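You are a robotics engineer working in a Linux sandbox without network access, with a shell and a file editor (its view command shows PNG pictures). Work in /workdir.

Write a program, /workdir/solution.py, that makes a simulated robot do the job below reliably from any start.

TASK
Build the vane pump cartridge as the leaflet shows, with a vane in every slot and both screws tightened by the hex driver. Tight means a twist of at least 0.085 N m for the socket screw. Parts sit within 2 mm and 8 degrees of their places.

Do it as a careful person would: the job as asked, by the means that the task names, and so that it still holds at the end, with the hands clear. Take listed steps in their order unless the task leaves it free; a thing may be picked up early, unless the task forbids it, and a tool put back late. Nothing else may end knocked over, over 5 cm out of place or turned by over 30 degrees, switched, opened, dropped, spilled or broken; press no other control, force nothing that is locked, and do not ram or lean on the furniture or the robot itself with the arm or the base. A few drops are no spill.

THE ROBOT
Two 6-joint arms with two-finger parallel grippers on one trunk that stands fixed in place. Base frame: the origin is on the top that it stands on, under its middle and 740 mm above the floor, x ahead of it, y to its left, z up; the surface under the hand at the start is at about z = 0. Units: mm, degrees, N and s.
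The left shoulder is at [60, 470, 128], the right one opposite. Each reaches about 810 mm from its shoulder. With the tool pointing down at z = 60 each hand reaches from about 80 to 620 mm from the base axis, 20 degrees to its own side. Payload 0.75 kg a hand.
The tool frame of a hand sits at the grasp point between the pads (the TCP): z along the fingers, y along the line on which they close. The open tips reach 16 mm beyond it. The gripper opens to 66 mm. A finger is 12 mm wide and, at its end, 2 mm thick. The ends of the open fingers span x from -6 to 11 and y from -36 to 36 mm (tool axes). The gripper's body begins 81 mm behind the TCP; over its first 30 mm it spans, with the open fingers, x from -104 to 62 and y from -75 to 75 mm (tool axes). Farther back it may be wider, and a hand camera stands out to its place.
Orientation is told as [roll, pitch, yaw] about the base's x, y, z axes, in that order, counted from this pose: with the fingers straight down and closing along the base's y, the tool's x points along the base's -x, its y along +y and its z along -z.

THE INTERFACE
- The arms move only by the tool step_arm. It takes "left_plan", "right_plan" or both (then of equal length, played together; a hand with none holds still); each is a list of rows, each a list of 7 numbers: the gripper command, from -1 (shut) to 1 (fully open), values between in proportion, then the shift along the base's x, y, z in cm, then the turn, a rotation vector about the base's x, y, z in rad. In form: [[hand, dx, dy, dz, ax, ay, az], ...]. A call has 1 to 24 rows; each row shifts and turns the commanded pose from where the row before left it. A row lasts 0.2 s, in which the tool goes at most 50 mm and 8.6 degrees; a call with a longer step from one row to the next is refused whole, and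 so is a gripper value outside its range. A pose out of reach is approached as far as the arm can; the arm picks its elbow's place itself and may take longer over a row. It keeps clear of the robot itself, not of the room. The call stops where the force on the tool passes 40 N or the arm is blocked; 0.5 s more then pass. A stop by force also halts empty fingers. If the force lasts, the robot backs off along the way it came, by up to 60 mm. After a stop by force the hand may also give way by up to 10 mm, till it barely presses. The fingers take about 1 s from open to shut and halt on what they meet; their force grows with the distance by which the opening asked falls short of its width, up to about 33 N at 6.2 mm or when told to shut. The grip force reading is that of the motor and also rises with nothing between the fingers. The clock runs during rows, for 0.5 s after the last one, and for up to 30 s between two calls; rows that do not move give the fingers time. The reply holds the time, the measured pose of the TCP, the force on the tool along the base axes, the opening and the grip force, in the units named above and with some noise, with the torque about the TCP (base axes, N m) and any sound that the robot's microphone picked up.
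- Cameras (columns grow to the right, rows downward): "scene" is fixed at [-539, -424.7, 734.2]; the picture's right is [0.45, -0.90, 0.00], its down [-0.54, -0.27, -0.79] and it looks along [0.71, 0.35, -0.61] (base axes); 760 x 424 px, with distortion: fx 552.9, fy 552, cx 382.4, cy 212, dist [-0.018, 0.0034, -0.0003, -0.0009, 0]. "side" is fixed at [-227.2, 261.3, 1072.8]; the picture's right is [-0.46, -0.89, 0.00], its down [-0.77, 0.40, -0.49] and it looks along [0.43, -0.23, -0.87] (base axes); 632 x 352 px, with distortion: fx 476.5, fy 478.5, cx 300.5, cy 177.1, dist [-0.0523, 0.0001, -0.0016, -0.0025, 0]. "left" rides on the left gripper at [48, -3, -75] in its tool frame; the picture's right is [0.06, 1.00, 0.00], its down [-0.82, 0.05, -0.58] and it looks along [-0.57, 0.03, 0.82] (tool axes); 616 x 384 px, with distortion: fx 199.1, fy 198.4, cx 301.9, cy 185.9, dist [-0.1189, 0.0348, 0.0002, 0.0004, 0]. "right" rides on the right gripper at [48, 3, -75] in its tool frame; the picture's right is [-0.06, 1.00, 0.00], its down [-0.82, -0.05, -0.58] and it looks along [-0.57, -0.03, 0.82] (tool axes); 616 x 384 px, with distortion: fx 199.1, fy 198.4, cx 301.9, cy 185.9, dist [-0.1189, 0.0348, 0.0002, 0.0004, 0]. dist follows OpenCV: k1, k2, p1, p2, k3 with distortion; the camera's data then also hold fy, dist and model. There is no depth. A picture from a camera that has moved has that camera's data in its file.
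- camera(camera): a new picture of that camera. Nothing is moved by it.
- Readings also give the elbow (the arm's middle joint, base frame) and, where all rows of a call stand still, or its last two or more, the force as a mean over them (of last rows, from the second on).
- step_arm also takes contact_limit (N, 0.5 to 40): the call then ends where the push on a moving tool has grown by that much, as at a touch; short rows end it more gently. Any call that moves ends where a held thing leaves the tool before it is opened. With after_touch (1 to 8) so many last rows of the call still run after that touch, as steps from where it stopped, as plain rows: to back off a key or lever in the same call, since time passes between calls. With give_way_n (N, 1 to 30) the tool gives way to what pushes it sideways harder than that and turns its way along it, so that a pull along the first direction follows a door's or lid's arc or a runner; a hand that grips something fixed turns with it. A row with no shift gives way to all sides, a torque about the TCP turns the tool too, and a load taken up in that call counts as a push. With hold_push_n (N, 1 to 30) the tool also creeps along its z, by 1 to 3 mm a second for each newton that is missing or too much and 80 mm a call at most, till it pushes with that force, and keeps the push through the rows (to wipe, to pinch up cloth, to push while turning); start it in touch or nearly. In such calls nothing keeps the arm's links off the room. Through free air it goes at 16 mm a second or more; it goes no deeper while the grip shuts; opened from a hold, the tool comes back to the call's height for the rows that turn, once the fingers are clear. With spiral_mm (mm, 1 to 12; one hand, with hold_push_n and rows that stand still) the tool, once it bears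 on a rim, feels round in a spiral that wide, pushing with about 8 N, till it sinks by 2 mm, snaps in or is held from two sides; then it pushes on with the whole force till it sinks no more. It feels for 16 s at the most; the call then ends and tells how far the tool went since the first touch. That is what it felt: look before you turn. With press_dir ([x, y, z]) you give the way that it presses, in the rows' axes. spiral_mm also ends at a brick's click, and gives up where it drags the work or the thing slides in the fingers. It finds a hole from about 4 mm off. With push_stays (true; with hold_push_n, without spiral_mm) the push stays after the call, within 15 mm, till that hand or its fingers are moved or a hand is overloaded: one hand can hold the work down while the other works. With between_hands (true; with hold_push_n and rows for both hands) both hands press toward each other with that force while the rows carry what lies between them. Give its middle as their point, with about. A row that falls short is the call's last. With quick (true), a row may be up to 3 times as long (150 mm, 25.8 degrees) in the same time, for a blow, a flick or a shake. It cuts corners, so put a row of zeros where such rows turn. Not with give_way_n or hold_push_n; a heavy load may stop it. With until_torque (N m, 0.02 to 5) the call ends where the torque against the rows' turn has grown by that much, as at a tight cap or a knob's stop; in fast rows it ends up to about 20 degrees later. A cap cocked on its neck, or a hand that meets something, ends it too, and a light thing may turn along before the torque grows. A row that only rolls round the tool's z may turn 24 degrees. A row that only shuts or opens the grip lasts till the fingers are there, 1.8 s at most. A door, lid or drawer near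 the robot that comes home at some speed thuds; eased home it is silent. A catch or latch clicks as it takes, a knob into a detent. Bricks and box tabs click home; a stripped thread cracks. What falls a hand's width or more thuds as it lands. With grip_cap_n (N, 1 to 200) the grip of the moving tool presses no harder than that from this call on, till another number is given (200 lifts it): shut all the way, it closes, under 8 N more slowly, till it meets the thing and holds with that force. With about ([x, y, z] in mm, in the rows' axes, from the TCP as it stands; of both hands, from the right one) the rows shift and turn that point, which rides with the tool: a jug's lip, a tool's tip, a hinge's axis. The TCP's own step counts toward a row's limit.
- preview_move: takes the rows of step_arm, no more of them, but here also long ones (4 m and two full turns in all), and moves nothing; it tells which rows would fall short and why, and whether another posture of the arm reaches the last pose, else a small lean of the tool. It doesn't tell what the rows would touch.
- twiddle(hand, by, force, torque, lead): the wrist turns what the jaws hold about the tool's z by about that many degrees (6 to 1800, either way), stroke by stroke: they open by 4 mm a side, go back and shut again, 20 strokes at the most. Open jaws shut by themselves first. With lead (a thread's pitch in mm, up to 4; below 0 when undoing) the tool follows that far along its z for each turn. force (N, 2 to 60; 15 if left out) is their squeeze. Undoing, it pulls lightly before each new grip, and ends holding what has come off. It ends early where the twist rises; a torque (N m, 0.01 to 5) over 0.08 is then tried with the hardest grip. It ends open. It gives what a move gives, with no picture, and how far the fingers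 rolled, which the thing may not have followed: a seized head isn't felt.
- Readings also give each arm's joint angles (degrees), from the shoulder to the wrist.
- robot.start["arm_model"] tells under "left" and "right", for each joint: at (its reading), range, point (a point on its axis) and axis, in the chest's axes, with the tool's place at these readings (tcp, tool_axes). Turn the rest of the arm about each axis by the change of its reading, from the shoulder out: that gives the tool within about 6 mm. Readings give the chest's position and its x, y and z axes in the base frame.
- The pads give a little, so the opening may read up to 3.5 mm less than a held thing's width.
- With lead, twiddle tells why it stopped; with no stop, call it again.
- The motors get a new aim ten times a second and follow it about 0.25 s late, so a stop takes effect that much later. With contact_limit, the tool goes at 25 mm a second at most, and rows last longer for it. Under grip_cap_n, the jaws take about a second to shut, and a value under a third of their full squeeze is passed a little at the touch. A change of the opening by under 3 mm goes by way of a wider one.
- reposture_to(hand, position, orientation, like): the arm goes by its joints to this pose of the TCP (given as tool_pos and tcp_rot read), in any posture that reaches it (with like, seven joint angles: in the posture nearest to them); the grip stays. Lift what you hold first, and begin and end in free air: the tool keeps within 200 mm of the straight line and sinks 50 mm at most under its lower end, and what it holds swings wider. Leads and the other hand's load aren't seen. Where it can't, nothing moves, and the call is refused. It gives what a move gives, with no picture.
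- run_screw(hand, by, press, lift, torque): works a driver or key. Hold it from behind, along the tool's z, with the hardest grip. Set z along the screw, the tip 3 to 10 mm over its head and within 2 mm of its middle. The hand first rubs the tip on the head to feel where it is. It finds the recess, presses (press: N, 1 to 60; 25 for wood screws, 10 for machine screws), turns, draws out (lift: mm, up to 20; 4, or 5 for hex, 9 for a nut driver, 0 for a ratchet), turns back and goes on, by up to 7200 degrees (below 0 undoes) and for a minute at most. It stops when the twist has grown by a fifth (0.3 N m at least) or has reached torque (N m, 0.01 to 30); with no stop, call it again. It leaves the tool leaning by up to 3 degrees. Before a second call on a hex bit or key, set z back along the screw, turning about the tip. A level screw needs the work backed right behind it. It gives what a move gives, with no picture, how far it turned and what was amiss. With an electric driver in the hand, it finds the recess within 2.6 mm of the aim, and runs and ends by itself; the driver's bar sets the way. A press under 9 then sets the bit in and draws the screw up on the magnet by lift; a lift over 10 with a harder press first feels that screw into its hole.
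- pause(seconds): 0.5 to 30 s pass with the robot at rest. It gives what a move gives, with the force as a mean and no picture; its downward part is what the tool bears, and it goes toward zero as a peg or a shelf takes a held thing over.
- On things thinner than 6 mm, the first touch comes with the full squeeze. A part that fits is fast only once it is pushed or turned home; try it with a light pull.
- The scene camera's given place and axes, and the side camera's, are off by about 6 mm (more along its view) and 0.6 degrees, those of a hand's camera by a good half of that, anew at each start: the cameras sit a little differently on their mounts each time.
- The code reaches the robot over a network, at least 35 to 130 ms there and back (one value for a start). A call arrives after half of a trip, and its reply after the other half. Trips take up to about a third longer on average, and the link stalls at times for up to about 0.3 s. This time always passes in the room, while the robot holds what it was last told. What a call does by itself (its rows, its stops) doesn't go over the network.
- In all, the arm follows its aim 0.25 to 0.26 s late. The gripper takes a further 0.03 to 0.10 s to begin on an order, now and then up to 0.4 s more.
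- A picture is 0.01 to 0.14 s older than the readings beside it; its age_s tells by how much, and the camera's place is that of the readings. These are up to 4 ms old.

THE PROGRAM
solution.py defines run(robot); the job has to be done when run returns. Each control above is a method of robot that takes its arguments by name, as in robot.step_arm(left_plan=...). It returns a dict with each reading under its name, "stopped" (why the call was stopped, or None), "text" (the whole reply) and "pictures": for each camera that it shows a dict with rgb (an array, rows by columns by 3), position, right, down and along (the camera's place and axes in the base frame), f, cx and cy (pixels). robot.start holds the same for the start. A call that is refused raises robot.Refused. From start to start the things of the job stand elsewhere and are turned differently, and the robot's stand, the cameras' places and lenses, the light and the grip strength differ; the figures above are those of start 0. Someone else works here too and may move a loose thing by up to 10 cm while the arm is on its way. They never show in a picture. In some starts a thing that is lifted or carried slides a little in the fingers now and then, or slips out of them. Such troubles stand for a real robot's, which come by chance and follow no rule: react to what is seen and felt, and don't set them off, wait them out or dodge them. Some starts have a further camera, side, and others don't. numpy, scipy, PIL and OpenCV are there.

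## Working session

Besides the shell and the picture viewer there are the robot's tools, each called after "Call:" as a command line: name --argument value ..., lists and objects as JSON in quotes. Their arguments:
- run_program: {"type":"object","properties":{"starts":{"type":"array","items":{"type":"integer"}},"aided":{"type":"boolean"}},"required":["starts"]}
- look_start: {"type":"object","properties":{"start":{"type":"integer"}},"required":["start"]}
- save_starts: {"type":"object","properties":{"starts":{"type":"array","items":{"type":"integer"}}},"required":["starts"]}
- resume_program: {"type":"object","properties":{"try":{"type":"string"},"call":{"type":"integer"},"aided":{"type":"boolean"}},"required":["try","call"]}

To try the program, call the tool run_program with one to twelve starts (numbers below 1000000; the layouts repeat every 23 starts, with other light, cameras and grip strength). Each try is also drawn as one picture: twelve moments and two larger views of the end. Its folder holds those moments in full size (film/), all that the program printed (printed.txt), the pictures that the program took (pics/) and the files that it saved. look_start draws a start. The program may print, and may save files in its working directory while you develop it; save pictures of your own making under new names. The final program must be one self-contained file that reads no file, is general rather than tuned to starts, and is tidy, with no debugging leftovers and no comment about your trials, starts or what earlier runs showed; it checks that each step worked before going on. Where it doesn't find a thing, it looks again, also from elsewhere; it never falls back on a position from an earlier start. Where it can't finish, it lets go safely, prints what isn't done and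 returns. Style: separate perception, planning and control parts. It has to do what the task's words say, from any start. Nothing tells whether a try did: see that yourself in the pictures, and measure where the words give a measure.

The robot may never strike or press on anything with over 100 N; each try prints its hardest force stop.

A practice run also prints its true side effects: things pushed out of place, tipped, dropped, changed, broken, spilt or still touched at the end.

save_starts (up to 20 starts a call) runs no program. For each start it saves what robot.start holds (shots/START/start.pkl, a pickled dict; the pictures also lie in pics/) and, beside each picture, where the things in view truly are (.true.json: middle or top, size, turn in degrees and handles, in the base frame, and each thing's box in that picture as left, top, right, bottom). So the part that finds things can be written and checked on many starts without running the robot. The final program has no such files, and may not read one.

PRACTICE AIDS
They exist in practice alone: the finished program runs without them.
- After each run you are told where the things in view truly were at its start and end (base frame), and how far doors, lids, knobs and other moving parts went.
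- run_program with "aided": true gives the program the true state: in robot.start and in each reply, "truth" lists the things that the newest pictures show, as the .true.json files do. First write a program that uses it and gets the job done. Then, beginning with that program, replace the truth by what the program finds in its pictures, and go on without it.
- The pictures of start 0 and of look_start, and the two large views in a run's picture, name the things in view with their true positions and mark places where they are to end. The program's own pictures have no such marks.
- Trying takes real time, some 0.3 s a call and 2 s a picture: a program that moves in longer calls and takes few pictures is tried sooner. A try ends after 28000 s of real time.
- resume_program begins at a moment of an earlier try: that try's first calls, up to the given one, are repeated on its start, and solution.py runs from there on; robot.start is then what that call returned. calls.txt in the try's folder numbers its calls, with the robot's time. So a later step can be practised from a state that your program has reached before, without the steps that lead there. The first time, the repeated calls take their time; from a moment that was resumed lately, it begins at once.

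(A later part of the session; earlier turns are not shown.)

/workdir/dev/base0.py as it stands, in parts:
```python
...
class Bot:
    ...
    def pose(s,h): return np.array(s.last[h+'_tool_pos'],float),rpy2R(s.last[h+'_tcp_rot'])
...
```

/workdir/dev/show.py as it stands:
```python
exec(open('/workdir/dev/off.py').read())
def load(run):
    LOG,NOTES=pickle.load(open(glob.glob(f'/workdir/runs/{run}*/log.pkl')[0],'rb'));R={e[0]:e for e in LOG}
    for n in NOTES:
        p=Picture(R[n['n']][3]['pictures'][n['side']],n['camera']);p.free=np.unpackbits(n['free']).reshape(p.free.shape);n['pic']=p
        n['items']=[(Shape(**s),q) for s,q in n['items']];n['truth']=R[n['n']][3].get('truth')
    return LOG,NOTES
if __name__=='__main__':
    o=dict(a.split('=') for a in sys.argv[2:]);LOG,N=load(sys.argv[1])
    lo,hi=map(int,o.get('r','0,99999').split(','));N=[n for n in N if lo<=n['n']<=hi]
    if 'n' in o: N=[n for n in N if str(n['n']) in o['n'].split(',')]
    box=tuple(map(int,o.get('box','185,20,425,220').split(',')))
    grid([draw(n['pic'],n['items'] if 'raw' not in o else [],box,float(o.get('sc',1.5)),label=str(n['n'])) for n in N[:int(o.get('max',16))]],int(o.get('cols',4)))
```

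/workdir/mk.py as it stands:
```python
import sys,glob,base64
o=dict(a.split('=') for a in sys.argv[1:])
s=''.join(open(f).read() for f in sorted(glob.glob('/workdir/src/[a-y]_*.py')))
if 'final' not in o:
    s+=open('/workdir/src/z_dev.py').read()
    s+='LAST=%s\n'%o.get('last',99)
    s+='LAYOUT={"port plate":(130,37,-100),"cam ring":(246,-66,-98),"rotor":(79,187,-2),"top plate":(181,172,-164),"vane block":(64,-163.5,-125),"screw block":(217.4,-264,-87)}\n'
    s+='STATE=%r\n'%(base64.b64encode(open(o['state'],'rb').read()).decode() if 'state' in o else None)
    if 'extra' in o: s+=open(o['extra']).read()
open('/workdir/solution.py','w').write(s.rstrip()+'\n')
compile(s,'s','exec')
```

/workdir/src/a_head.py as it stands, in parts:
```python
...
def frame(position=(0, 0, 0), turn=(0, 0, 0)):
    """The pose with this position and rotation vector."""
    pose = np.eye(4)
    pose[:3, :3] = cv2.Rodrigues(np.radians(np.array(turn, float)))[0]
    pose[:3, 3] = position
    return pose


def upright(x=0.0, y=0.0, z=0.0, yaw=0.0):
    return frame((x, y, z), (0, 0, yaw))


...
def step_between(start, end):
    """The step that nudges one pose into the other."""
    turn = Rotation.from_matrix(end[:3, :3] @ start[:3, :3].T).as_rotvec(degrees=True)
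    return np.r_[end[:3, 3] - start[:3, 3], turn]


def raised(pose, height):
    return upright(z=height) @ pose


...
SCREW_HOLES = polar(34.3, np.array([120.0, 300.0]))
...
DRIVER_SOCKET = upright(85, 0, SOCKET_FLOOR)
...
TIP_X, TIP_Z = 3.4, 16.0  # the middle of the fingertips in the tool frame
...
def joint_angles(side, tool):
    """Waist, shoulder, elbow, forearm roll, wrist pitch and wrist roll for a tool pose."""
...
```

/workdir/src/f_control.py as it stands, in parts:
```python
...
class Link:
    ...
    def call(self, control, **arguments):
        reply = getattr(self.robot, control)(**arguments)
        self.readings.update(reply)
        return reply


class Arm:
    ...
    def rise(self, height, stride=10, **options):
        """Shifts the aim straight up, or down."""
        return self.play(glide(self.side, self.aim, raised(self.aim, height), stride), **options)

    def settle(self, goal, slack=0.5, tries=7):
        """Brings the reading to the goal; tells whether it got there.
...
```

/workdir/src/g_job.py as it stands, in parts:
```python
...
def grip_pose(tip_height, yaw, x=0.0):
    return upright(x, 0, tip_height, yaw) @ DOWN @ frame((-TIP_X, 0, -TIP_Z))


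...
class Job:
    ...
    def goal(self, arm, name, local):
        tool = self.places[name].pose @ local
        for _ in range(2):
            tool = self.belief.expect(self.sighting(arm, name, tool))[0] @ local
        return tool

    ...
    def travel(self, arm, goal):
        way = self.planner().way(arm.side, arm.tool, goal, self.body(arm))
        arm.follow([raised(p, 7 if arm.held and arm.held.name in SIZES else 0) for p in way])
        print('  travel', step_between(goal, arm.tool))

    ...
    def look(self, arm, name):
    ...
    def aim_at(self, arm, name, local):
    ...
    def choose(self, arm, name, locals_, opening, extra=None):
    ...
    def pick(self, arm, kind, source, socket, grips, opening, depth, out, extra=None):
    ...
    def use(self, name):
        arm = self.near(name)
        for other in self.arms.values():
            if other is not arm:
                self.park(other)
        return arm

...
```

View /workdir/v/a.png

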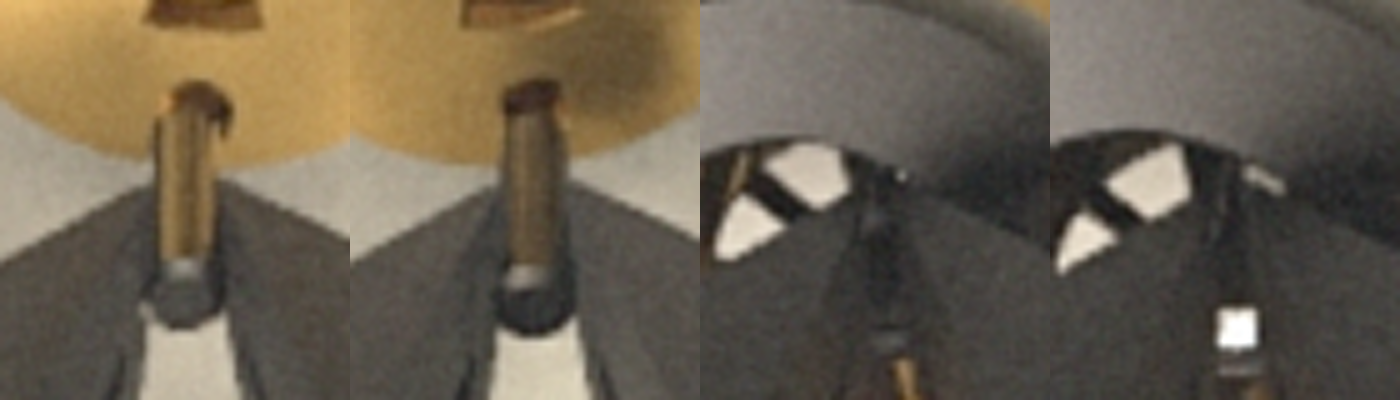

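Call:
run_program --starts '[0]' --aided true

```text
start 0: the program ran to its end; ended at 273 s after 177 calls; force stops 0; side effects: none; picture: runs/012_start0/film.png
truly, at the start (base frame, mm): port plate middle [130.0, 37.0, 16.0], turned -100.0 degrees; cam ring middle [246.0, -66.0, 10.0], turned -98.0 degrees; slotted rotor middle [79.0, 187.0, 10.0], turned -2.0 degrees; top plate middle [181.0, 172.0, 12.0], turned -164.0 degrees; vane middle [86.0, -96.0, 14.0], turned -35.0 degrees; vane middle [67.0, -124.0, 14.0], turned -35.0 degrees; vane middle [47.0, -151.0, 14.0], turned -35.0 degrees; vane middle [27.0, -179.0, 14.0], turned -35.0 degrees; vane middle [8.0, -207.0, 14.0], turned -35.0 degrees; vane middle [120.0, -120.0, 14.0], turned -35.0 degrees; vane middle [101.0, -148.0, 14.0], turned -35.0 degrees; vane middle [81.0, -176.0, 14.0], turned -35.0 degrees; vane middle [62.0, -203.0, 14.0], turned -35.0 degrees; vane middle [42.0, -231.0, 14.0], turned -35.0 degrees; locating pin middle [213.0, -179.0, 24.0], turned -87.0 degrees; locating pin middle [215.0, -217.0, 24.0], turned -87.0 degrees
truly, at the end (base frame, mm): port plate middle [130.0, 39.0, 16.0], turned -100.0 degrees; cam ring middle [130.0, 38.0, 24.0], turned 80.0 degrees; slotted rotor middle [130.0, 39.0, 24.0], turned 7.0 degrees; top plate middle [181.0, 172.0, 12.0], turned -164.0 degrees; vane middle [126.0, 18.0, 24.0], turned 82.0 degrees; vane middle [138.0, 21.0, 24.0], turned -66.0 degrees; vane middle [147.0, 30.0, 24.0], turned -28.0 degrees; vane middle [27.0, -184.0, 14.0], turned -35.0 degrees; vane middle [8.0, -212.0, 14.0], turned -35.0 degrees; vane middle [120.0, -124.0, 14.0], turned -35.0 degrees; vane middle [101.0, -152.0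, 14.0], turned -35.0 degrees; vane middle [81.0, -180.0, 14.0], turned -35.0 degrees; vane middle [62.0, -208.0, 14.0], turned -35.0 degrees; vane middle [42.0, -236.0, 14.0], turned -35.0 degrees; locating pin middle [149.0, 11.0, 24.0], turned -139.0 degrees; locating pin middle [110.0, 66.0, 24.0], turned 63.0 degrees
port plate [1005, 4]
  travel [ 1.46 -0.49 -3.04 -0.26  0.33 -0.22]
  look port plate 118 169 [-0.51 -0.1   0.38 -0.48  0.02 -0.07] [1.82 2.02 1.25 0.43 0.38 0.8 ]
  spin -0.4 16 38
  above [-0.13  0.2   1.06 -0.14  0.18  0.15] [0.4, 2.5, 4.7]
   down 6 [-0.23 -0.1  -5.04 -0.04  0.16  0.16] [1.0, 1.8, 4.6] 1.8
   down 12 [ -0.13  -0.3  -11.34  -0.14   0.18   0.05] [-0.1, 3.0, 4.7] 1.8
   down 13.7 [ -0.33  -0.   -12.84  -0.14   0.18   0.05] [0.9, 3.6, 7.4] 1.8
  look port plate 243 333 [ 0.25  0.18 -0.47  0.01 -0.08 -0.11] [1.55 1.56 0.49 0.3  0.31 2.02]
  spin -0.5 126 160
== step 6 vane [1] call 131 t 206.0
PICK vane
 choose vane block [2, 12]
  travel [ 2.85 -1.21 -2.69 -0.95 -0.78 -0.07]
  look vane block 183 195 [-0.07 -1.41  0.53 -0.07 -0.04 -0.16] [1.51 1.81 0.81 0.43 0.35 0.78]
  gripped 1.8 32.7 moved [-0.4  0.4 -0.2  0.2  0.1  0.1] held [-0.81  0.12 -0.83 -0.08 -0.18  0.35]
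  lifted 1.8 [ 0.   0.3 24.8]
INSERT vane
 choose port plate [7, 9]
  travel [ 1.25 -0.07 -1.12 -1.5  -0.4   0.01]
  look port plate 216 259 [-0.94 -0.92 -0.15  0.26  0.29  0.18] [1.86 2.   1.08 0.4  0.37 0.83]
  spin -0.4 105 150
  above [-0.04  0.46  0.97  0.22  0.15 -0.03] [0.1, 2.0, 5.0]
   down 6 [ 0.06  0.46 -4.63  0.22  0.15  0.07] [0.4, 2.7, 3.8] 1.8
   down 12 [  0.16   0.46 -11.23   0.08   0.2   -0.03] [0.4, 2.6, 4.9] 1.8
   down 13.8 [  0.36   0.06 -13.13   0.08   0.2   -0.03] [0.1, 5.7, 6.4] 1.8
  look port plate 255 320 [ 0.35 -0.34  0.11 -0.14 -0.15 -0.33] [1.55 1.57 0.47 0.3  0.29 2.01]
  spin 0.0 129 160
== step 7 vane [2] call 158 t 246.3
PICK vane
 choose vane block [1, 2]
  travel [ 2.55 -2.42 -1.48 -0.99 -0.86 -0.17]
  look vane block 187 195 [-0.52 -1.77  0.52  0.12  0.08  0.05] [1.39 1.79 0.83 0.41 0.33 0.78]
  gripped 1.8 32.8 moved [ 0.2  -0.3  -0.4  -0.08  0.06  0.  ] held [ 0.15  0.61 -0.43  0.04 -0.14 -0.07]
  lifted 1.8 [ 0.3  1.3 25.2]
INSERT vane
 choose port plate [7, 9]
  travel [ 0.77 -0.95 -3.06 -1.29 -0.67  0.15]
  look port plate 229 264 [-0.84 -0.11  0.23  0.1   0.37  0.31] [1.57 1.7  0.98 0.37 0.34 0.78]
  spin -0.5 113 150
  above [ 0.28 -0.32  1.23  0.04  0.09 -0.43] [0.0, 1.9, 4.0]
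   down 6 [ 0.18  0.28 -4.07  0.12  0.04 -0.43] [0.5, 0.5, 4.9] 1.8
   down 12 [  0.18   0.28 -10.07   0.12   0.04  -0.43] [-0.5, 3.2, 4.8] 1.8
   down 14.9 [ -0.02  -0.12 -12.57   0.21  -0.01  -0.43] [0.4, 2.8, 5.2] 1.8
  look port plate 274 320 [ 0.61 -0.1  -0.34  0.11  0.   -0.1 ] [1.56 1.58 0.47 0.29 0.28 2.01]
  spin -0.9 128 160
== end call 177 t 272.9
```

```bash
cd /workdir && sed -n '/step 4/,/INSERT vane/p' runs/012_start0/printed.txt; python3 dev/show.py 012 r=85,999 && python3 mk.py state=runs/012_start0/state08.bin
```

```text
== step 4 ring [] call 80 t 123.6
PICK cam ring
 choose cam ring [3, 2, 2, 14]
  travel [ 1.9   0.19 -1.76 -1.11  1.01 -0.02]
  look cam ring 172 269 [ 0.13  0.41 -0.45 -0.45  0.27 -0.46] [4.11 4.26 2.01 0.63 0.54 3.21]
  gripped 15.6 33.1 moved [-0.4  -1.6  -2.3  -0.45  0.29  0.11] held [ 0.53 -2.37 -2.88  0.27  0.09  0.19]
  lifted 15.4 [-0.3 -1.6 11. ]
INSERT cam ring
 choose port plate [9, 8]
  travel [ 1.24 -4.56  0.22 -1.78 -0.33  0.02]
  held 146 187 [-2.36 -0.43 -0.5   0.81  0.45  4.25]
  look port plate 80 90 [-1.5  -0.93  0.61 -0.26 -0.29  0.61] [2.74 4.09 3.7  0.76 0.51 1.06]
  spin -0.6 67 96
  held 153 187 [-0.02  0.02  0.01 -0.04 -0.09 -0.03]
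  look port plate 58 71 [ 0.25 -0.39  0.09  0.06  0.   -0.46] [0.82 1.19 0.68 0.31 0.32 0.77]
  spin -0.4 25 37
  above [ 0.1  -0.42 -0.49 -0.03 -0.14  0.03] [-0.1, 1.3, 1.0]
   down 6 [ 0.4  -0.12 -6.69 -0.03 -0.14 -0.07] [0.2, 1.7, 0.2] 15.4
   down 15.3 [  0.1   -0.52 -15.89  -0.03  -0.14  -0.07] [1.2, 2.2, 0.4] 15.4
  held 157 186 [-0.01  0.    0.02  0.01  0.01  0.01]
  look port plate 253 299 [ 0.29  1.   -0.24 -0.08  0.36  0.02] [1.92 2.38 1.19 0.38 0.33 2.05]
  spin -0.4 120 160
== step 5 vane [0] call 107 t 170.6
PICK vane
 choose vane block [3, 28]
  travel [ 3.56 -3.   -0.7  -1.08 -0.79 -0.13]
  look vane block 180 188 [ 0.35  0.48  0.42 -0.29 -0.07 -0.13] [3.71 4.02 1.27 0.52 0.4  3.16]
  gripped 1.8 32.6 moved [ 0.1  -0.3  -1.2   0.14  0.02 -0.  ] held [ 0.4  -0.28 -1.52 -0.01  0.08 -0.46]
  lifted 1.8 [ 0.4  0.8 24.2]
INSERT vane
```

View /workdir/v/a.png

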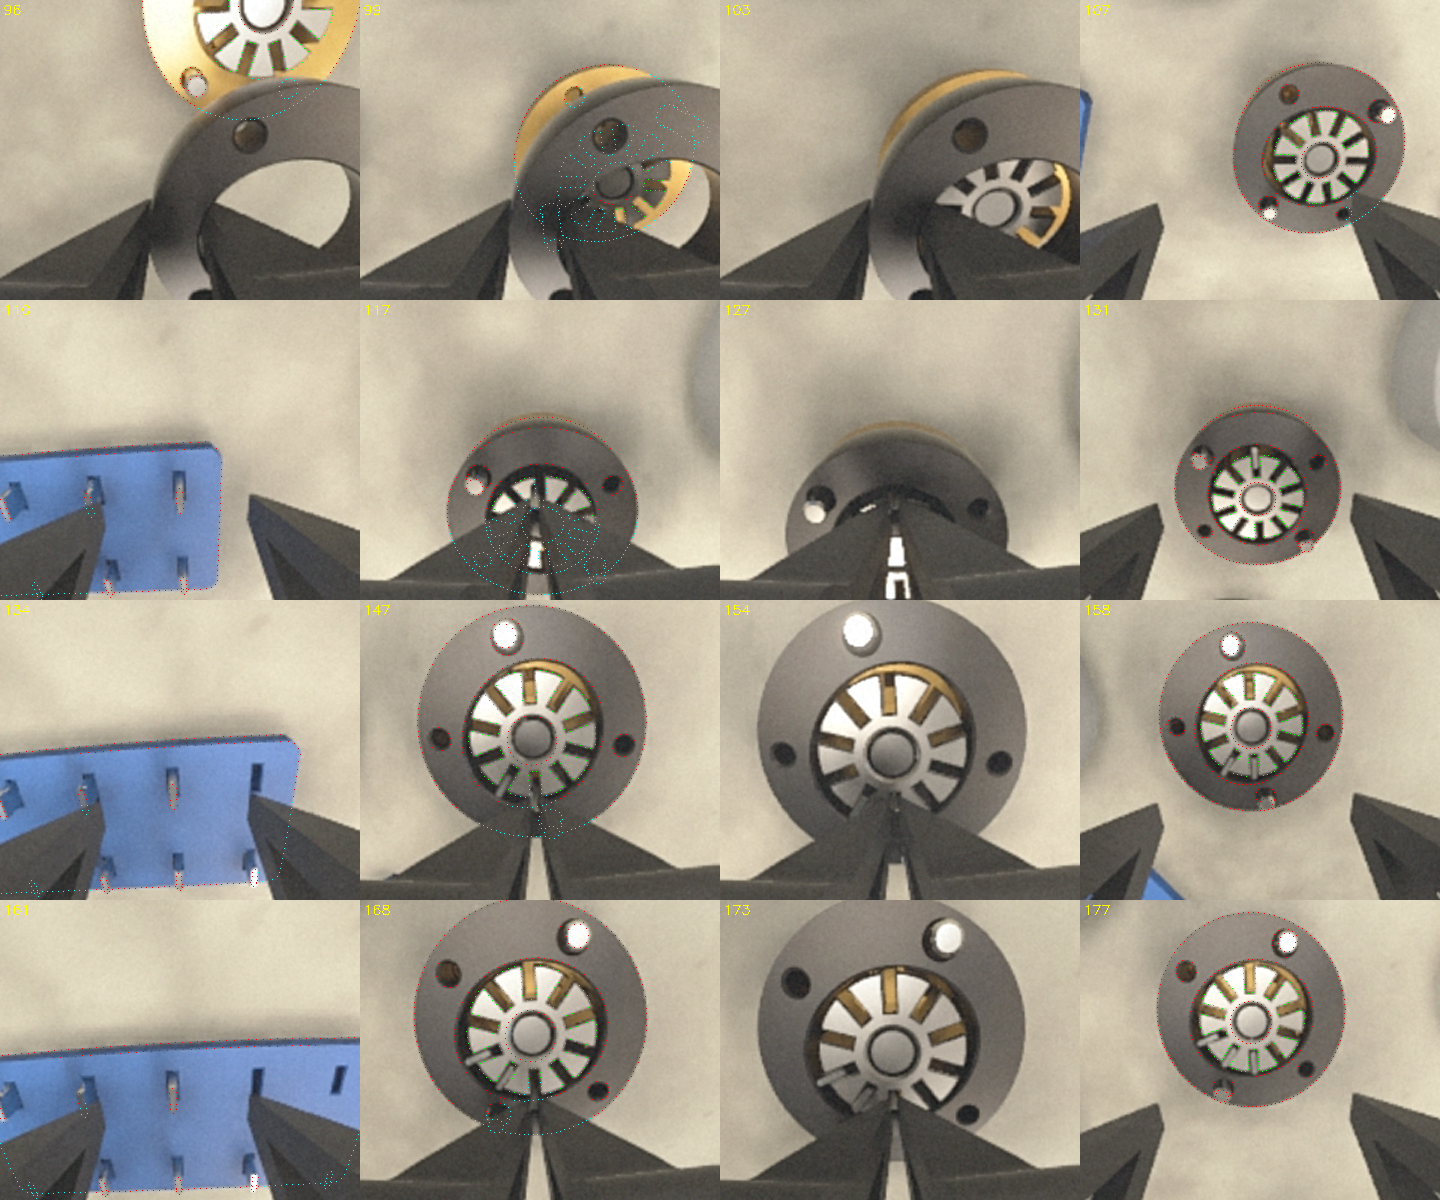

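Call:
resume_program --try "012_start0" --call 177 --aided true

```text
start 0: the program ran to its end; ended at 646 s after 239 calls; force stops 0; side effects: none; picture: runs/013_start0/film.png
truly, at the start (base frame, mm): port plate middle [130.0, 37.0, 16.0], turned -100.0 degrees; cam ring middle [246.0, -66.0, 10.0], turned -98.0 degrees; slotted rotor middle [79.0, 187.0, 10.0], turned -2.0 degrees; top plate middle [181.0, 172.0, 12.0], turned -164.0 degrees; vane middle [86.0, -96.0, 14.0], turned -35.0 degrees; vane middle [67.0, -124.0, 14.0], turned -35.0 degrees; vane middle [47.0, -151.0, 14.0], turned -35.0 degrees; vane middle [27.0, -179.0, 14.0], turned -35.0 degrees; vane middle [8.0, -207.0, 14.0], turned -35.0 degrees; vane middle [120.0, -120.0, 14.0], turned -35.0 degrees; vane middle [101.0, -148.0, 14.0], turned -35.0 degrees; vane middle [81.0, -176.0, 14.0], turned -35.0 degrees; vane middle [62.0, -203.0, 14.0], turned -35.0 degrees; vane middle [42.0, -231.0, 14.0], turned -35.0 degrees; locating pin middle [213.0, -179.0, 24.0], turned -87.0 degrees; locating pin middle [215.0, -217.0, 24.0], turned -87.0 degrees
truly, at the end (base frame, mm): port plate middle [130.0, 37.0, 16.0], turned -100.0 degrees; cam ring middle [130.0, 37.0, 24.0], turned 80.0 degrees; slotted rotor middle [130.0, 37.0, 24.0], turned 8.0 degrees; top plate middle [130.0, 37.0, 46.0], turned -100.0 degrees; locating pin middle [149.0, 9.0, 24.0], turned -140.0 degrees; locating pin middle [110.0, 65.0, 24.0], turned 63.0 degrees; socket screw middle [162.0, 49.0, 34.0], turned -119.0 degrees; socket screw middle [98.0, 26.0, 34.0], turned -2.0 degrees; vane block middle [62.0, -177.0, 5.0], turned -125.0 degrees; screw block middle [215.0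, -267.0, 17.0], turned -87.0 degrees; leaflet middle [463.0, 1.0, 133.0], turned -98.0 degrees; hex driver middle [220.0, -352.0, 71.0], turned -87.0 degrees
1, 3.5] 35.6
  held 190 205 [-0.04 -0.   -0.1   0.1  -0.33 -0.04]
  look port plate 230 279 [ 0.25  1.98 -0.34  0.39  0.05  0.41] [2.29 2.87 1.3  0.58 0.49 2.14]
== step 16 screw [0] call 365 t 564.0
PICK screw
 choose screw block [13, 13, 13, 10, 155, 38, 28, 36, 34, 3, 3, 8, 7, 9, 4, 5, 35, 38, 31, 40, 157, 1003, 1002, 13]
  travel [ 1.52  0.76 -6.21 -0.2   0.5  -0.45]
  look screw block 130 138 [ 0.1  -1.11 -0.73  0.41 -0.36  0.39] [1.84 1.94 0.97 0.41 0.39 0.8 ]
  gripped 8.4 33.2 moved [-0.2  -0.2  -0.4  -0.09  0.05  0.  ] held [-0.83  0.24 -0.46 -0.01 -0.04 -0.04]
  lifted 8.4 [-0.1  0.3 31.1]
INSERT screw
 choose port plate [6, 6, 7, 8, 8, 8, 8, 9, 9, 9, 1005, 1005, 7, 7, 7, 6, 6, 6]
  travel [  3.46  -0.36 -11.11  -0.57  -0.1   -0.15]
  look port plate 177 237 [-0.59 -0.24 -0.37  0.34  0.39 -0.34] [2.   2.1  0.86 0.35 0.33 0.91]
  above [-0.08 -0.56 -1.5  -0.19  0.1  -0.29] [1.0, 5.7, 3.1]
   down 6 [-0.08 -0.86 -9.3  -0.1   0.15 -0.39] [-0.7, 3.9, 4.7] 8.4
   down 16 [  0.02  -0.46 -20.    -0.68   0.18  -0.37] [-0.2, 3.0, 4.1] 8.4
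   down 26 [  0.12  -0.76 -29.5   -0.68   0.18  -0.37] [0.0, 2.8, 4.9] 8.4
   down 28.5 [  0.22  -1.06 -32.3   -0.68   0.18  -0.37] [1.7, 3.7, 4.1] 8.4
  look port plate 195 263 [ 0.29 -0.54  0.07  0.16  0.33 -1.09] [1.53 1.53 0.39 0.27 0.27 2.01]
== step 17 screw [1] call 390 t 604.9
PICK screw
 choose screw block [27, 34, 156, 165, 167, 165, 169, 166, 166, 163, 152, 174, 183, 174, 153, 164, 167, 167, 171, 166, 168, 1003, 157, 35]
  travel [ 1.08 -0.05 -5.12 -1.23  0.09 -0.04]
  look screw block 157 178 [-0.24 -0.07  0.38 -0.24  0.04 -0.07] [2.05 2.08 1.24 0.42 0.42 0.83]
  gripped 8.8 33.1 moved [ 0.   -0.2  -0.5   0.19  0.3   0.  ] held [ 0.05  0.56 -0.28 -0.2  -0.19  0.2 ]
  lifted 8.8 [-0.1  0.6 31.2]
INSERT screw
 choose port plate [1006, 9, 13, 9, 4, 8, 7, 6, 10, 15, 10, 15, 13, 17, 161, 157, 27, 11]
  travel [ 1.52  4.33 -6.03 -0.61 -0.69 -0.34]
  look port plate 138 193 [-1.07  0.95  0.73  0.41  0.12  0.01] [1.73 1.83 0.84 0.34 0.32 0.8 ]
  above [-0.12  0.13 -0.53  0.17 -0.08  0.08] [-0.3, 2.8, 4.5]
   down 6 [ 0.18 -0.37 -6.43  0.17 -0.08  0.08] [-0.8, 2.1, 4.7] 8.6
   down 16 [  0.08  -1.07 -16.53   0.17  -0.08   0.08] [-0.3, 1.6, 5.6] 8.6
   down 26 [  0.58  -0.27 -25.63   0.26  -0.11   0.07] [-0.4, 2.4, 5.3] 8.6
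   down 32.4 [ -0.32  -0.87 -31.93   0.24   0.11   0.08] [-0.3, 1.0, 3.3] 8.8
  look port plate 237 323 [-0.16 -0.44  0.31  0.07 -0.08  0.83] [1.51 1.52 0.41 0.26 0.25 2.02]
== end call 416 t 645.8
```

```bash
cd /workdir && python3 - <<'E'
__name__='x';exec(open('/workdir/dev/show.py').read())
for r in('012','013'):
  LOG,N=load(r);last={}
  for e in LOG:
    for t in e[3].get('truth',[]):
        k=t['name']
        if k=='vane' and t['centre'][1]<-229 and t['centre'][0]>35 and t['centre'][2]==14 or k in('screw block',):
            if k in last and last[k]!=t['centre']: print(r,e[0],k,t['centre'],e[3].get('right_tool_pos'),e[3].get('right_grip_width'),len(e[2].get('right_plan',[])))
            last[k]=t['centre']
print([t for t in LOG[-1][3]['truth'] if 'screw' in t['name'] or 'driver' in t['name']])
E
sed -n '/step 15/,/step 16/p' runs/013_start0/printed.txt; python3 dev/show.py 013 r=338,999
```

```text
012 115 vane [42.0, -232.0, 14.0] [89.1, -97.0, 56.8] 1.8 5
012 144 vane [42.0, -234.0, 14.0] [68.6, -126.6, 57.4] 1.8 5
012 165 vane [42.0, -236.0, 14.0] [48.7, -155.1, 58.7] 1.8 5
013 184 vane [42.0, -237.0, 14.0] [29.6, -186.3, 58.9] 1.8 5
013 203 vane [42.0, -238.0, 14.0] [9.9, -216.1, 56.9] 1.8 5
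013 225 vane [41.0, -240.0, 14.0] [121.5, -127.1, 56.7] 1.8 5
013 252 vane [40.0, -241.0, 14.0] [95.1, -153.3, 56.1] 1.8 5
013 273 vane [40.0, -242.0, 14.0] [74.4, -182.1, 55.6] 1.8 5
013 297 vane [40.0, -243.0, 14.0] [55.2, -211.7, 57.2] 1.8 5
[]
== step 15 top [] call 340 t 522.8
PICK top plate
 choose top plate [2, 2, 1, 1, 1, 0, 1, 1, 1, 1002, 3, 3]
  travel [-0.11  3.51 -0.31  0.79 -0.5   0.03]
  look top plate 225 244 [ 0.85  1.29  0.55 -0.12 -0.44 -0.6 ] [3.68 3.89 1.17 0.54 0.46 3.17]
  gripped 35.6 33.1 moved [-0.3  0.1 -0.5 -0.   0.  -0.1] held [-0.36 -0.21 -1.05  0.27  0.2  -0.15]
  lifted 35.6 [ 0.8  1.3 14.8]
INSERT top plate
 choose port plate [6, 6]
  travel [ 2.57  4.14  3.22  2.05 -0.2  -0.08]
  held 168 205 [ 0.28  0.08 -0.36  0.05 -0.22 -0.04]
  look port plate 112 138 [-0.87  2.08 -1.33  0.57  0.13  0.31] [3.01 4.52 3.54 0.9  0.67 1.  ]
  spin 0.1 77 92
  held 187 205 [-0.15  0.1   0.17 -0.14 -0.05 -0.04]
  look port plate 0 0 [ 0.   -2.55  0.    0.    0.    0.  ] [1.07 1.32 0.93 0.49 0.44 0.75]
  spin 0.1 0 0
  above [-0.32  0.04 -0.98  0.2   0.07  0.06] [0.0, -0.8, -0.2]
   down 6 [-0.52  0.54 -5.68  0.06  0.05  0.06] [0.6, -1.4, 0.7] 35.6
   down 12 [ -0.62   0.04 -12.18   0.06   0.05   0.16] [0.5, -3.1, 3.5] 35.6
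  held 190 205 [-0.04 -0.   -0.1   0.1  -0.33 -0.04]
  look port plate 230 279 [ 0.25  1.98 -0.34  0.39  0.05  0.41] [2.29 2.87 1.3  0.58 0.49 2.14]
== step 16 screw [0] call 365 t 564.0
```

View /workdir/v/a.png

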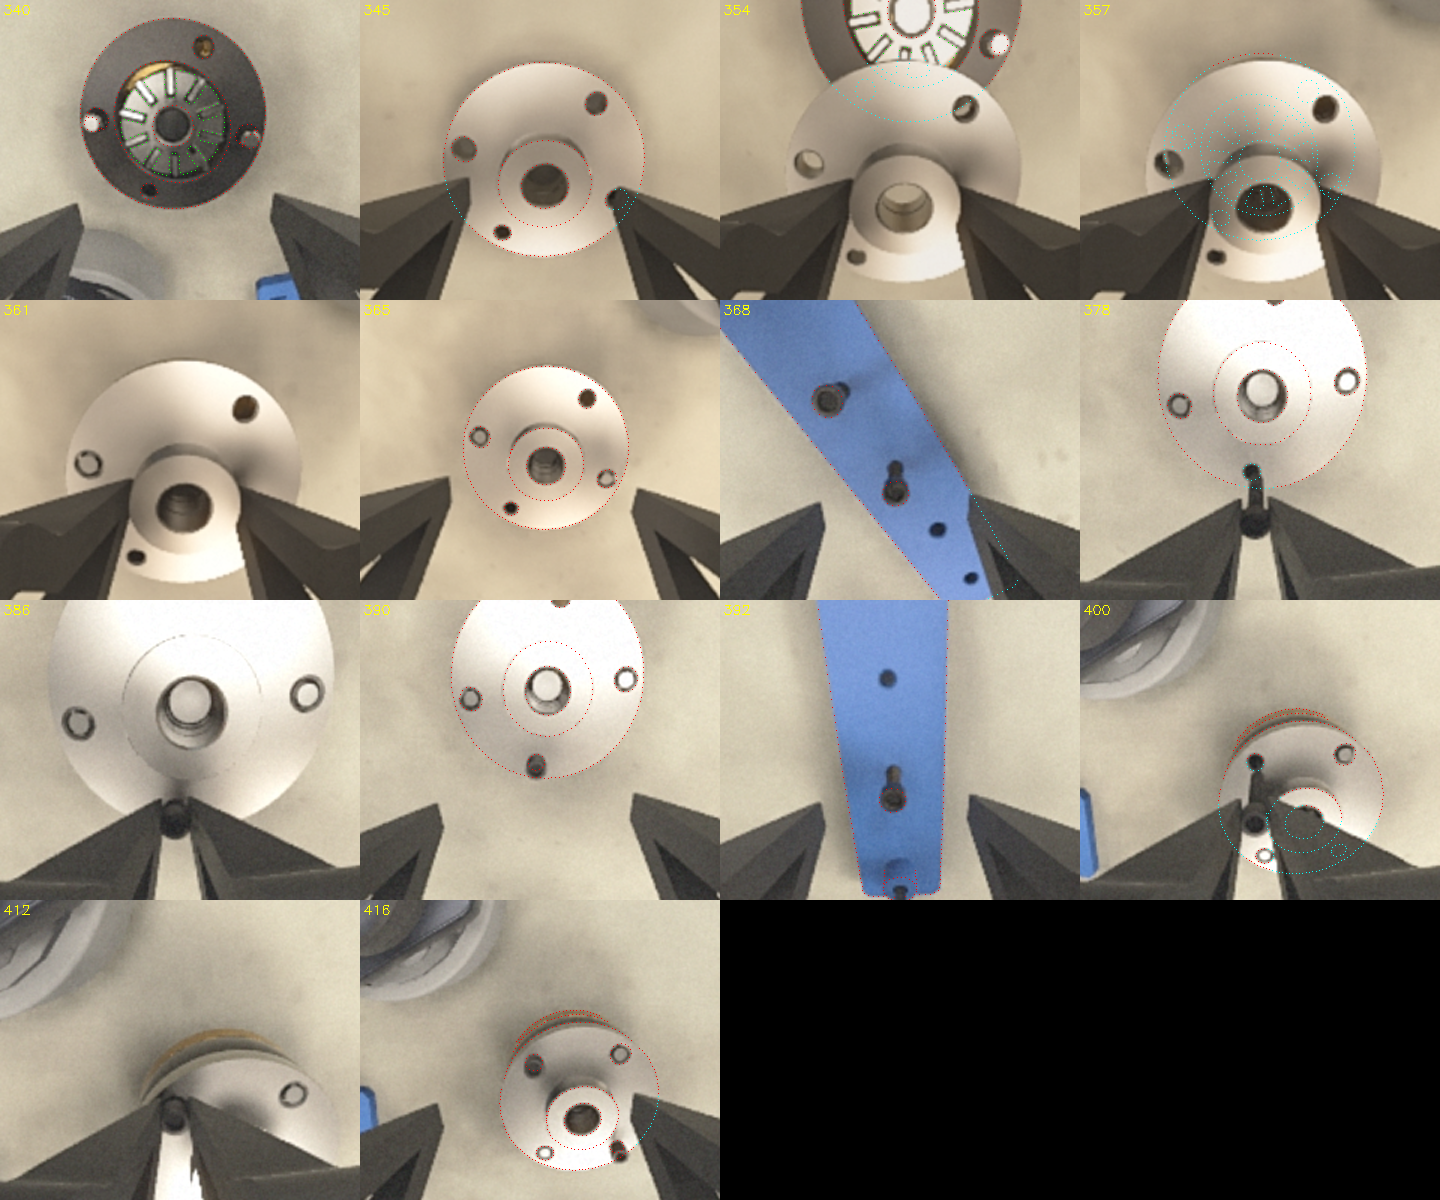

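```bash
cd /workdir && tail -3 runs/013_start0/calls.txt | cut -c1-200; cat > dev/x2.py <<'E'
def EXTRA(job):
    arm=job.use("screw block")
    job.pick(arm,"hex driver","screw block",DRIVER_SOCKET,[grip_pose(92,a)@frame((TIP_X,0,0)) for a in range(0,360,60)],44,42,30)
    job.stock["hex driver"].pop()
    arm.rise(20)
    for i in(0,1):
        seats=[upright(*SCREW_HOLES[i],55,a) for a in range(0,360,20)]
        L=[s@inv(arm.held.pose) for s in seats]
        k=job.choose(arm,"port plate",L,24,np.array([.2*abs(joint_angles(arm.side,job.places["port plate"].pose@l)[5]) for l in L]))
        job.travel(arm,job.goal(arm,"port plate",raised(L[k],20)))
        job.aim_at(arm,"port plate",raised(L[k],10))
        arm.settle(job.goal(arm,"port plate",raised(L[k],6)))
        job.look(arm,"port plate")
        print(step_between(job.goal(arm,"port plate",L[k]),arm.tool))
        for n in range(2):
            r=job.link.call("run_screw",hand=arm.side,by=3600,press=10,lift=5,torque=.15)
            print(r['text'].split('truth')[0][:1800]);print({k:v for k,v in r.items() if not k.startswith(('left_','right_','chest','truth','text'))})
            print(step_between(job.goal(arm,"port plate",L[k]),arm.tool),[(t['name'],t['centre'],t['yaw'],t['tilt']) for t in r['truth'] if t['name'] in('socket screw','hex driver','port plate')])
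            job.look(arm,"port plate")
        break
E
python3 mk.py state=runs/013_start0/state18.bin extra=dev/x2.py
```

```text
414 644.4 s step_arm
415 645.8 s step_arm
416 646.0 s camera
```

Call:
resume_program --try "013_start0" --call 416 --aided true

```text
start 0: the program ran to its end; ended at 726 s after 24 calls; force stops 0; side effects: wv driver is still touched; picture: runs/014_start0/film.png
truly, at the start (base frame, mm): port plate middle [130.0, 37.0, 16.0], turned -100.0 degrees; cam ring middle [246.0, -66.0, 10.0], turned -98.0 degrees; slotted rotor middle [79.0, 187.0, 10.0], turned -2.0 degrees; top plate middle [181.0, 172.0, 12.0], turned -164.0 degrees; vane middle [86.0, -96.0, 14.0], turned -35.0 degrees; vane middle [67.0, -124.0, 14.0], turned -35.0 degrees; vane middle [47.0, -151.0, 14.0], turned -35.0 degrees; vane middle [27.0, -179.0, 14.0], turned -35.0 degrees; vane middle [8.0, -207.0, 14.0], turned -35.0 degrees; vane middle [120.0, -120.0, 14.0], turned -35.0 degrees; vane middle [101.0, -148.0, 14.0], turned -35.0 degrees; vane middle [81.0, -176.0, 14.0], turned -35.0 degrees; vane middle [62.0, -203.0, 14.0], turned -35.0 degrees; vane middle [42.0, -231.0, 14.0], turned -35.0 degrees; locating pin middle [213.0, -179.0, 24.0], turned -87.0 degrees; locating pin middle [215.0, -217.0, 24.0], turned -87.0 degrees
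truly, at the end (base frame, mm): port plate middle [130.0, 38.0, 16.0], turned -99.0 degrees; cam ring middle [130.0, 38.0, 24.0], turned 81.0 degrees; slotted rotor middle [130.0, 38.0, 24.0], turned 10.0 degrees; top plate middle [130.0, 38.0, 46.0], turned -99.0 degrees; vane middle [127.0, 17.0, 24.0], turned 82.0 degrees; vane middle [139.0, 21.0, 24.0], turned -62.0 degrees; vane middle [147.0, 30.0, 24.0], turned -26.0 degrees; locating pin middle [150.0, 10.0, 24.0], turned -138.0 degrees; locating pin middle [110.0, 66.0, 24.0], turned 65.0 degrees; socket screw middle [162.0, 50.0, 34.0], turned -122.0 degrees; socket screw middle [98.0, 26.0, 34.0], turned -64.0 degrees; hex driver middle [169.0, 69.0, 60.0], turned 14.0 degrees; vane block middle [62.0, -177.0, 5.0], turned -125.0 degrees; leaflet middle [463.0, 1.0, 133.0], turned -98.0 degrees; screw block middle [215.0, -267.0, 17.0], turned -87.0 degrees
1024, 1020, 1016, 1013, 1009, 1005, 1001, 1006, 1010, 1014, 1019, 1023, 1027, 1031, 1036, 1037, 1033, 1029]
  travel [ 4.37  2.3  -9.11 -0.29  0.56 -0.46]
  look port plate 211 260 [-1.03  1.57 -0.23 -0.06  0.22  0.56] [2.1  2.27 1.15 0.39 0.35 0.83]
  look port plate 212 261 [ 0.04 -0.26  0.11  0.02  0.18  0.14] [0.26 0.25 0.43 0.26 0.26 0.26]
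[ 0.13 -0.21  6.44  0.05 -0.16  0.01]
   !! 437 run_screw ['the bit has slid off the head']
t: 702.7
left_tool_pos: [249.6, 438.0, 217.5]
left_tcp_rot: [0.4, 0.1, 0.2]
left_contact_force: [0.7, -0.4, -1.0]
left_ft_torque: [-0.02, -0.02, 0.03]
left_grip_width: 65.8
left_grip_force: 0.0
left_joint angles: [9.9, -31.7, 0.0, 121.2, -0.3, 90.8, 10.1]
left_elbow: [-44.8, 487.8, 414.9]
right_tool_pos: [162.0, 23.6, 151.6]
right_tcp_rot: [1.6, -35.8, 76.4]
right_contact_force: [-1.8, -3.0, -5.6]
right_ft_torque: [0.25, -0.19, -0.01]
right_grip_width: 22.7
right_grip_force: 32.6
right_joint angles: [78.1, 8.8, 0.0, 101.0, 0.9, 34.4, 0.6]
right_elbow: [82.0, -366.9, 415.0]
chest position: [-0.0, 0.1, 128.2]
chest axes: [[1.0, 0.0, 0.0], [0.0, 1.0, 0.0], [0.0, 0.0, 1.0]]
turned: 0.0
stopped: the bit has slid off the head
{'stopped': 'the bit has slid off the head', 't': 702.7, 'turned': 0.0, 'pictures': {}}
[ -0.17 -25.31 -11.56  36.02  -7.44  -2.26] [('port plate', [130.0, 38.0, 16.0], -99.0, 0)]
  look port plate 187 237 [ 0.38  0.76 -0.1  -0.18 -0.3   0.13] [1.67 2.49 2.29 0.47 0.42 0.44]
   !! 439 run_screw ['the bit has slid off the head']
t: 725.6
left_tool_pos: [249.6, 438.0, 217.5]
left_tcp_rot: [0.4, 0.1, 0.2]
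left_contact_force: [0.3, 0.8, 0.1]
left_ft_torque: [0.0, -0.01, 0.01]
left_grip_width: 65.8
left_grip_force: 0.1
left_joint angles: [9.9, -31.7, 0.0, 121.2, -0.3, 90.8, 10.1]
left_elbow: [-44.8, 487.8, 414.9]
right_tool_pos: [166.5, 42.1, 91.5]
right_tcp_rot: [1.7, -50.1, 75.2]
right_contact_force: [1.6, 7.3, -7.4]
right_ft_torque: [0.24, -0.06, 0.14]
right_grip_width: 22.7
right_grip_force: 33.0
right_joint angles: [78.6, 14.5, 0.0, 113.3, -23.9, 2.2, 26.0]
right_elbow: [86.0, -340.0, 403.0]
chest position: [-0.0, 0.1, 128.2]
chest axes: [[1.0, 0.0, 0.0], [0.0, 1.0, 0.0], [0.0, 0.0, 1.0]]
turned: 0.0
stopped: the bit has slid off the head
{'stopped': 'the bit has slid off the head', 't': 725.6, 'turned': 0.0, 'pictures': {}}
[  4.42  -6.94 -71.69  49.94 -10.91  -3.19] [('port plate', [130.0, 38.0, 16.0], -99.0, 0)]
  look port plate 170 225 [-0.37  1.24  0.18  0.   -0.05  0.26] [1.37 2.3  2.61 0.5  0.43 0.38]
```

```bash
cd /workdir; head -14 runs/014_start0/printed.txt; python3 dev/show.py 014 raw=1 cols=3 box=205,40,405,220 sc=2.3; cp v/a.png v/b.png; python3 - <<'E'
__name__='x';exec(open('/workdir/dev/show.py').read())
LOG,N=load('014')
for e in LOG: print(e[0],e[1],e[3].get('t'),e[3].get('right_tool_pos'),e[3].get('right_tcp_rot'),e[3].get('right_grip_width'),[(t['centre'],t['yaw'],t['tilt'],t['foot_top_z']) for t in e[3].get('truth',[]) if t['name'] in('hex driver','socket screw')])
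E
```

```text
== end call 416 t 645.8
PICK hex driver
 choose screw block [1, 0, 1, 1, 2, 1003]
  travel [ 1.11  1.02 -5.98 -0.48 -0.12 -0.43]
  look screw block 147 173 [-0.56 -1.49  0.3  -0.33  0.42 -0.04] [2.9  2.65 1.83 0.45 0.5  0.82]
  gripped 22.7 32.7 moved [-0.4   0.2  -0.2  -0.09  0.05  0.1 ] held [-0.38  0.    0.04  0.13 -0.06  0.18]
  lifted 22.7 [-0.4  0.3 47. ]
 choose port plate [1024, 1020, 1016, 1013, 1009, 1005, 1001, 1006, 1010, 1014, 1019, 1023, 1027, 1031, 1036, 1037, 1033, 1029]
  travel [ 4.37  2.3  -9.11 -0.29  0.56 -0.46]
  look port plate 211 260 [-1.03  1.57 -0.23 -0.06  0.22  0.56] [2.1  2.27 1.15 0.39 0.35 0.83]
  look port plate 212 261 [ 0.04 -0.26  0.11  0.02  0.18  0.14] [0.26 0.25 0.43 0.26 0.26 0.26]
[ 0.13 -0.21  6.44  0.05 -0.16  0.01]
   !! 437 run_screw ['the bit has slid off the head']
t: 702.7
417 step_arm 651.0 [220.7, -347.7, 163.0] [-0.1, 1.2, -29.1] 49.5 []
418 step_arm 652.6 [220.3, -347.9, 164.2] [-0.1, 1.5, -28.6] 49.5 []
419 camera None None None None []
420 step_arm 654.6 [219.8, -350.8, 159.0] [-0.2, 1.7, -28.6] 43.6 []
421 step_arm 656.2 [218.0, -350.2, 112.4] [-0.1, 1.6, -29.0] 43.6 []
422 step_arm 657.9 [219.2, -349.5, 112.6] [-0.1, 1.5, -29.1] 43.6 []
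423 step_arm 659.5 [220.7, -349.5, 112.9] [-0.4, 1.6, -28.8] 43.6 []
424 step_arm 661.1 [219.1, -351.0, 113.0] [-0.4, 1.5, -28.8] 43.6 []
425 step_arm 662.7 [219.7, -350.4, 113.2] [0.0, 1.6, -28.8] 43.6 []
426 step_arm 663.9 [219.3, -350.2, 113.0] [-0.1, 1.6, -28.7] 22.7 []
427 step_arm 666.4 [219.3, -350.1, 160.2] [-0.5, 1.8, -28.6] 22.7 []
428 step_arm 667.6 [220.5, -349.4, 179.6] [-0.5, 1.8, -28.6] 22.7 []
429 step_arm 672.2 [167.3, 49.4, 174.4] [1.4, 1.5, 77.9] 22.7 []
430 step_arm 673.8 [161.6, 47.3, 174.5] [1.2, 1.1, 78.3] 22.7 []
431 camera None None None None []
432 step_arm 675.7 [162.9, 49.9, 169.1] [1.0, 1.1, 78.7] 22.7 []
433 step_arm 677.4 [162.7, 48.3, 168.6] [0.9, 0.8, 78.8] 22.7 []
434 step_arm 679.0 [162.7, 48.8, 168.7] [0.9, 0.9, 79.0] 22.7 []
435 step_arm 680.6 [162.3, 48.7, 169.6] [1.0, 0.9, 78.9] 22.7 []
436 camera None None None None []
437 run_screw 702.7 [162.0, 23.6, 151.6] [1.6, -35.8, 76.4] 22.7 []
438 camera None None None None []
439 run_screw 725.6 [166.5, 42.1, 91.5] [1.7, -50.1, 75.2] 22.7 []
440 camera None None None None []
```

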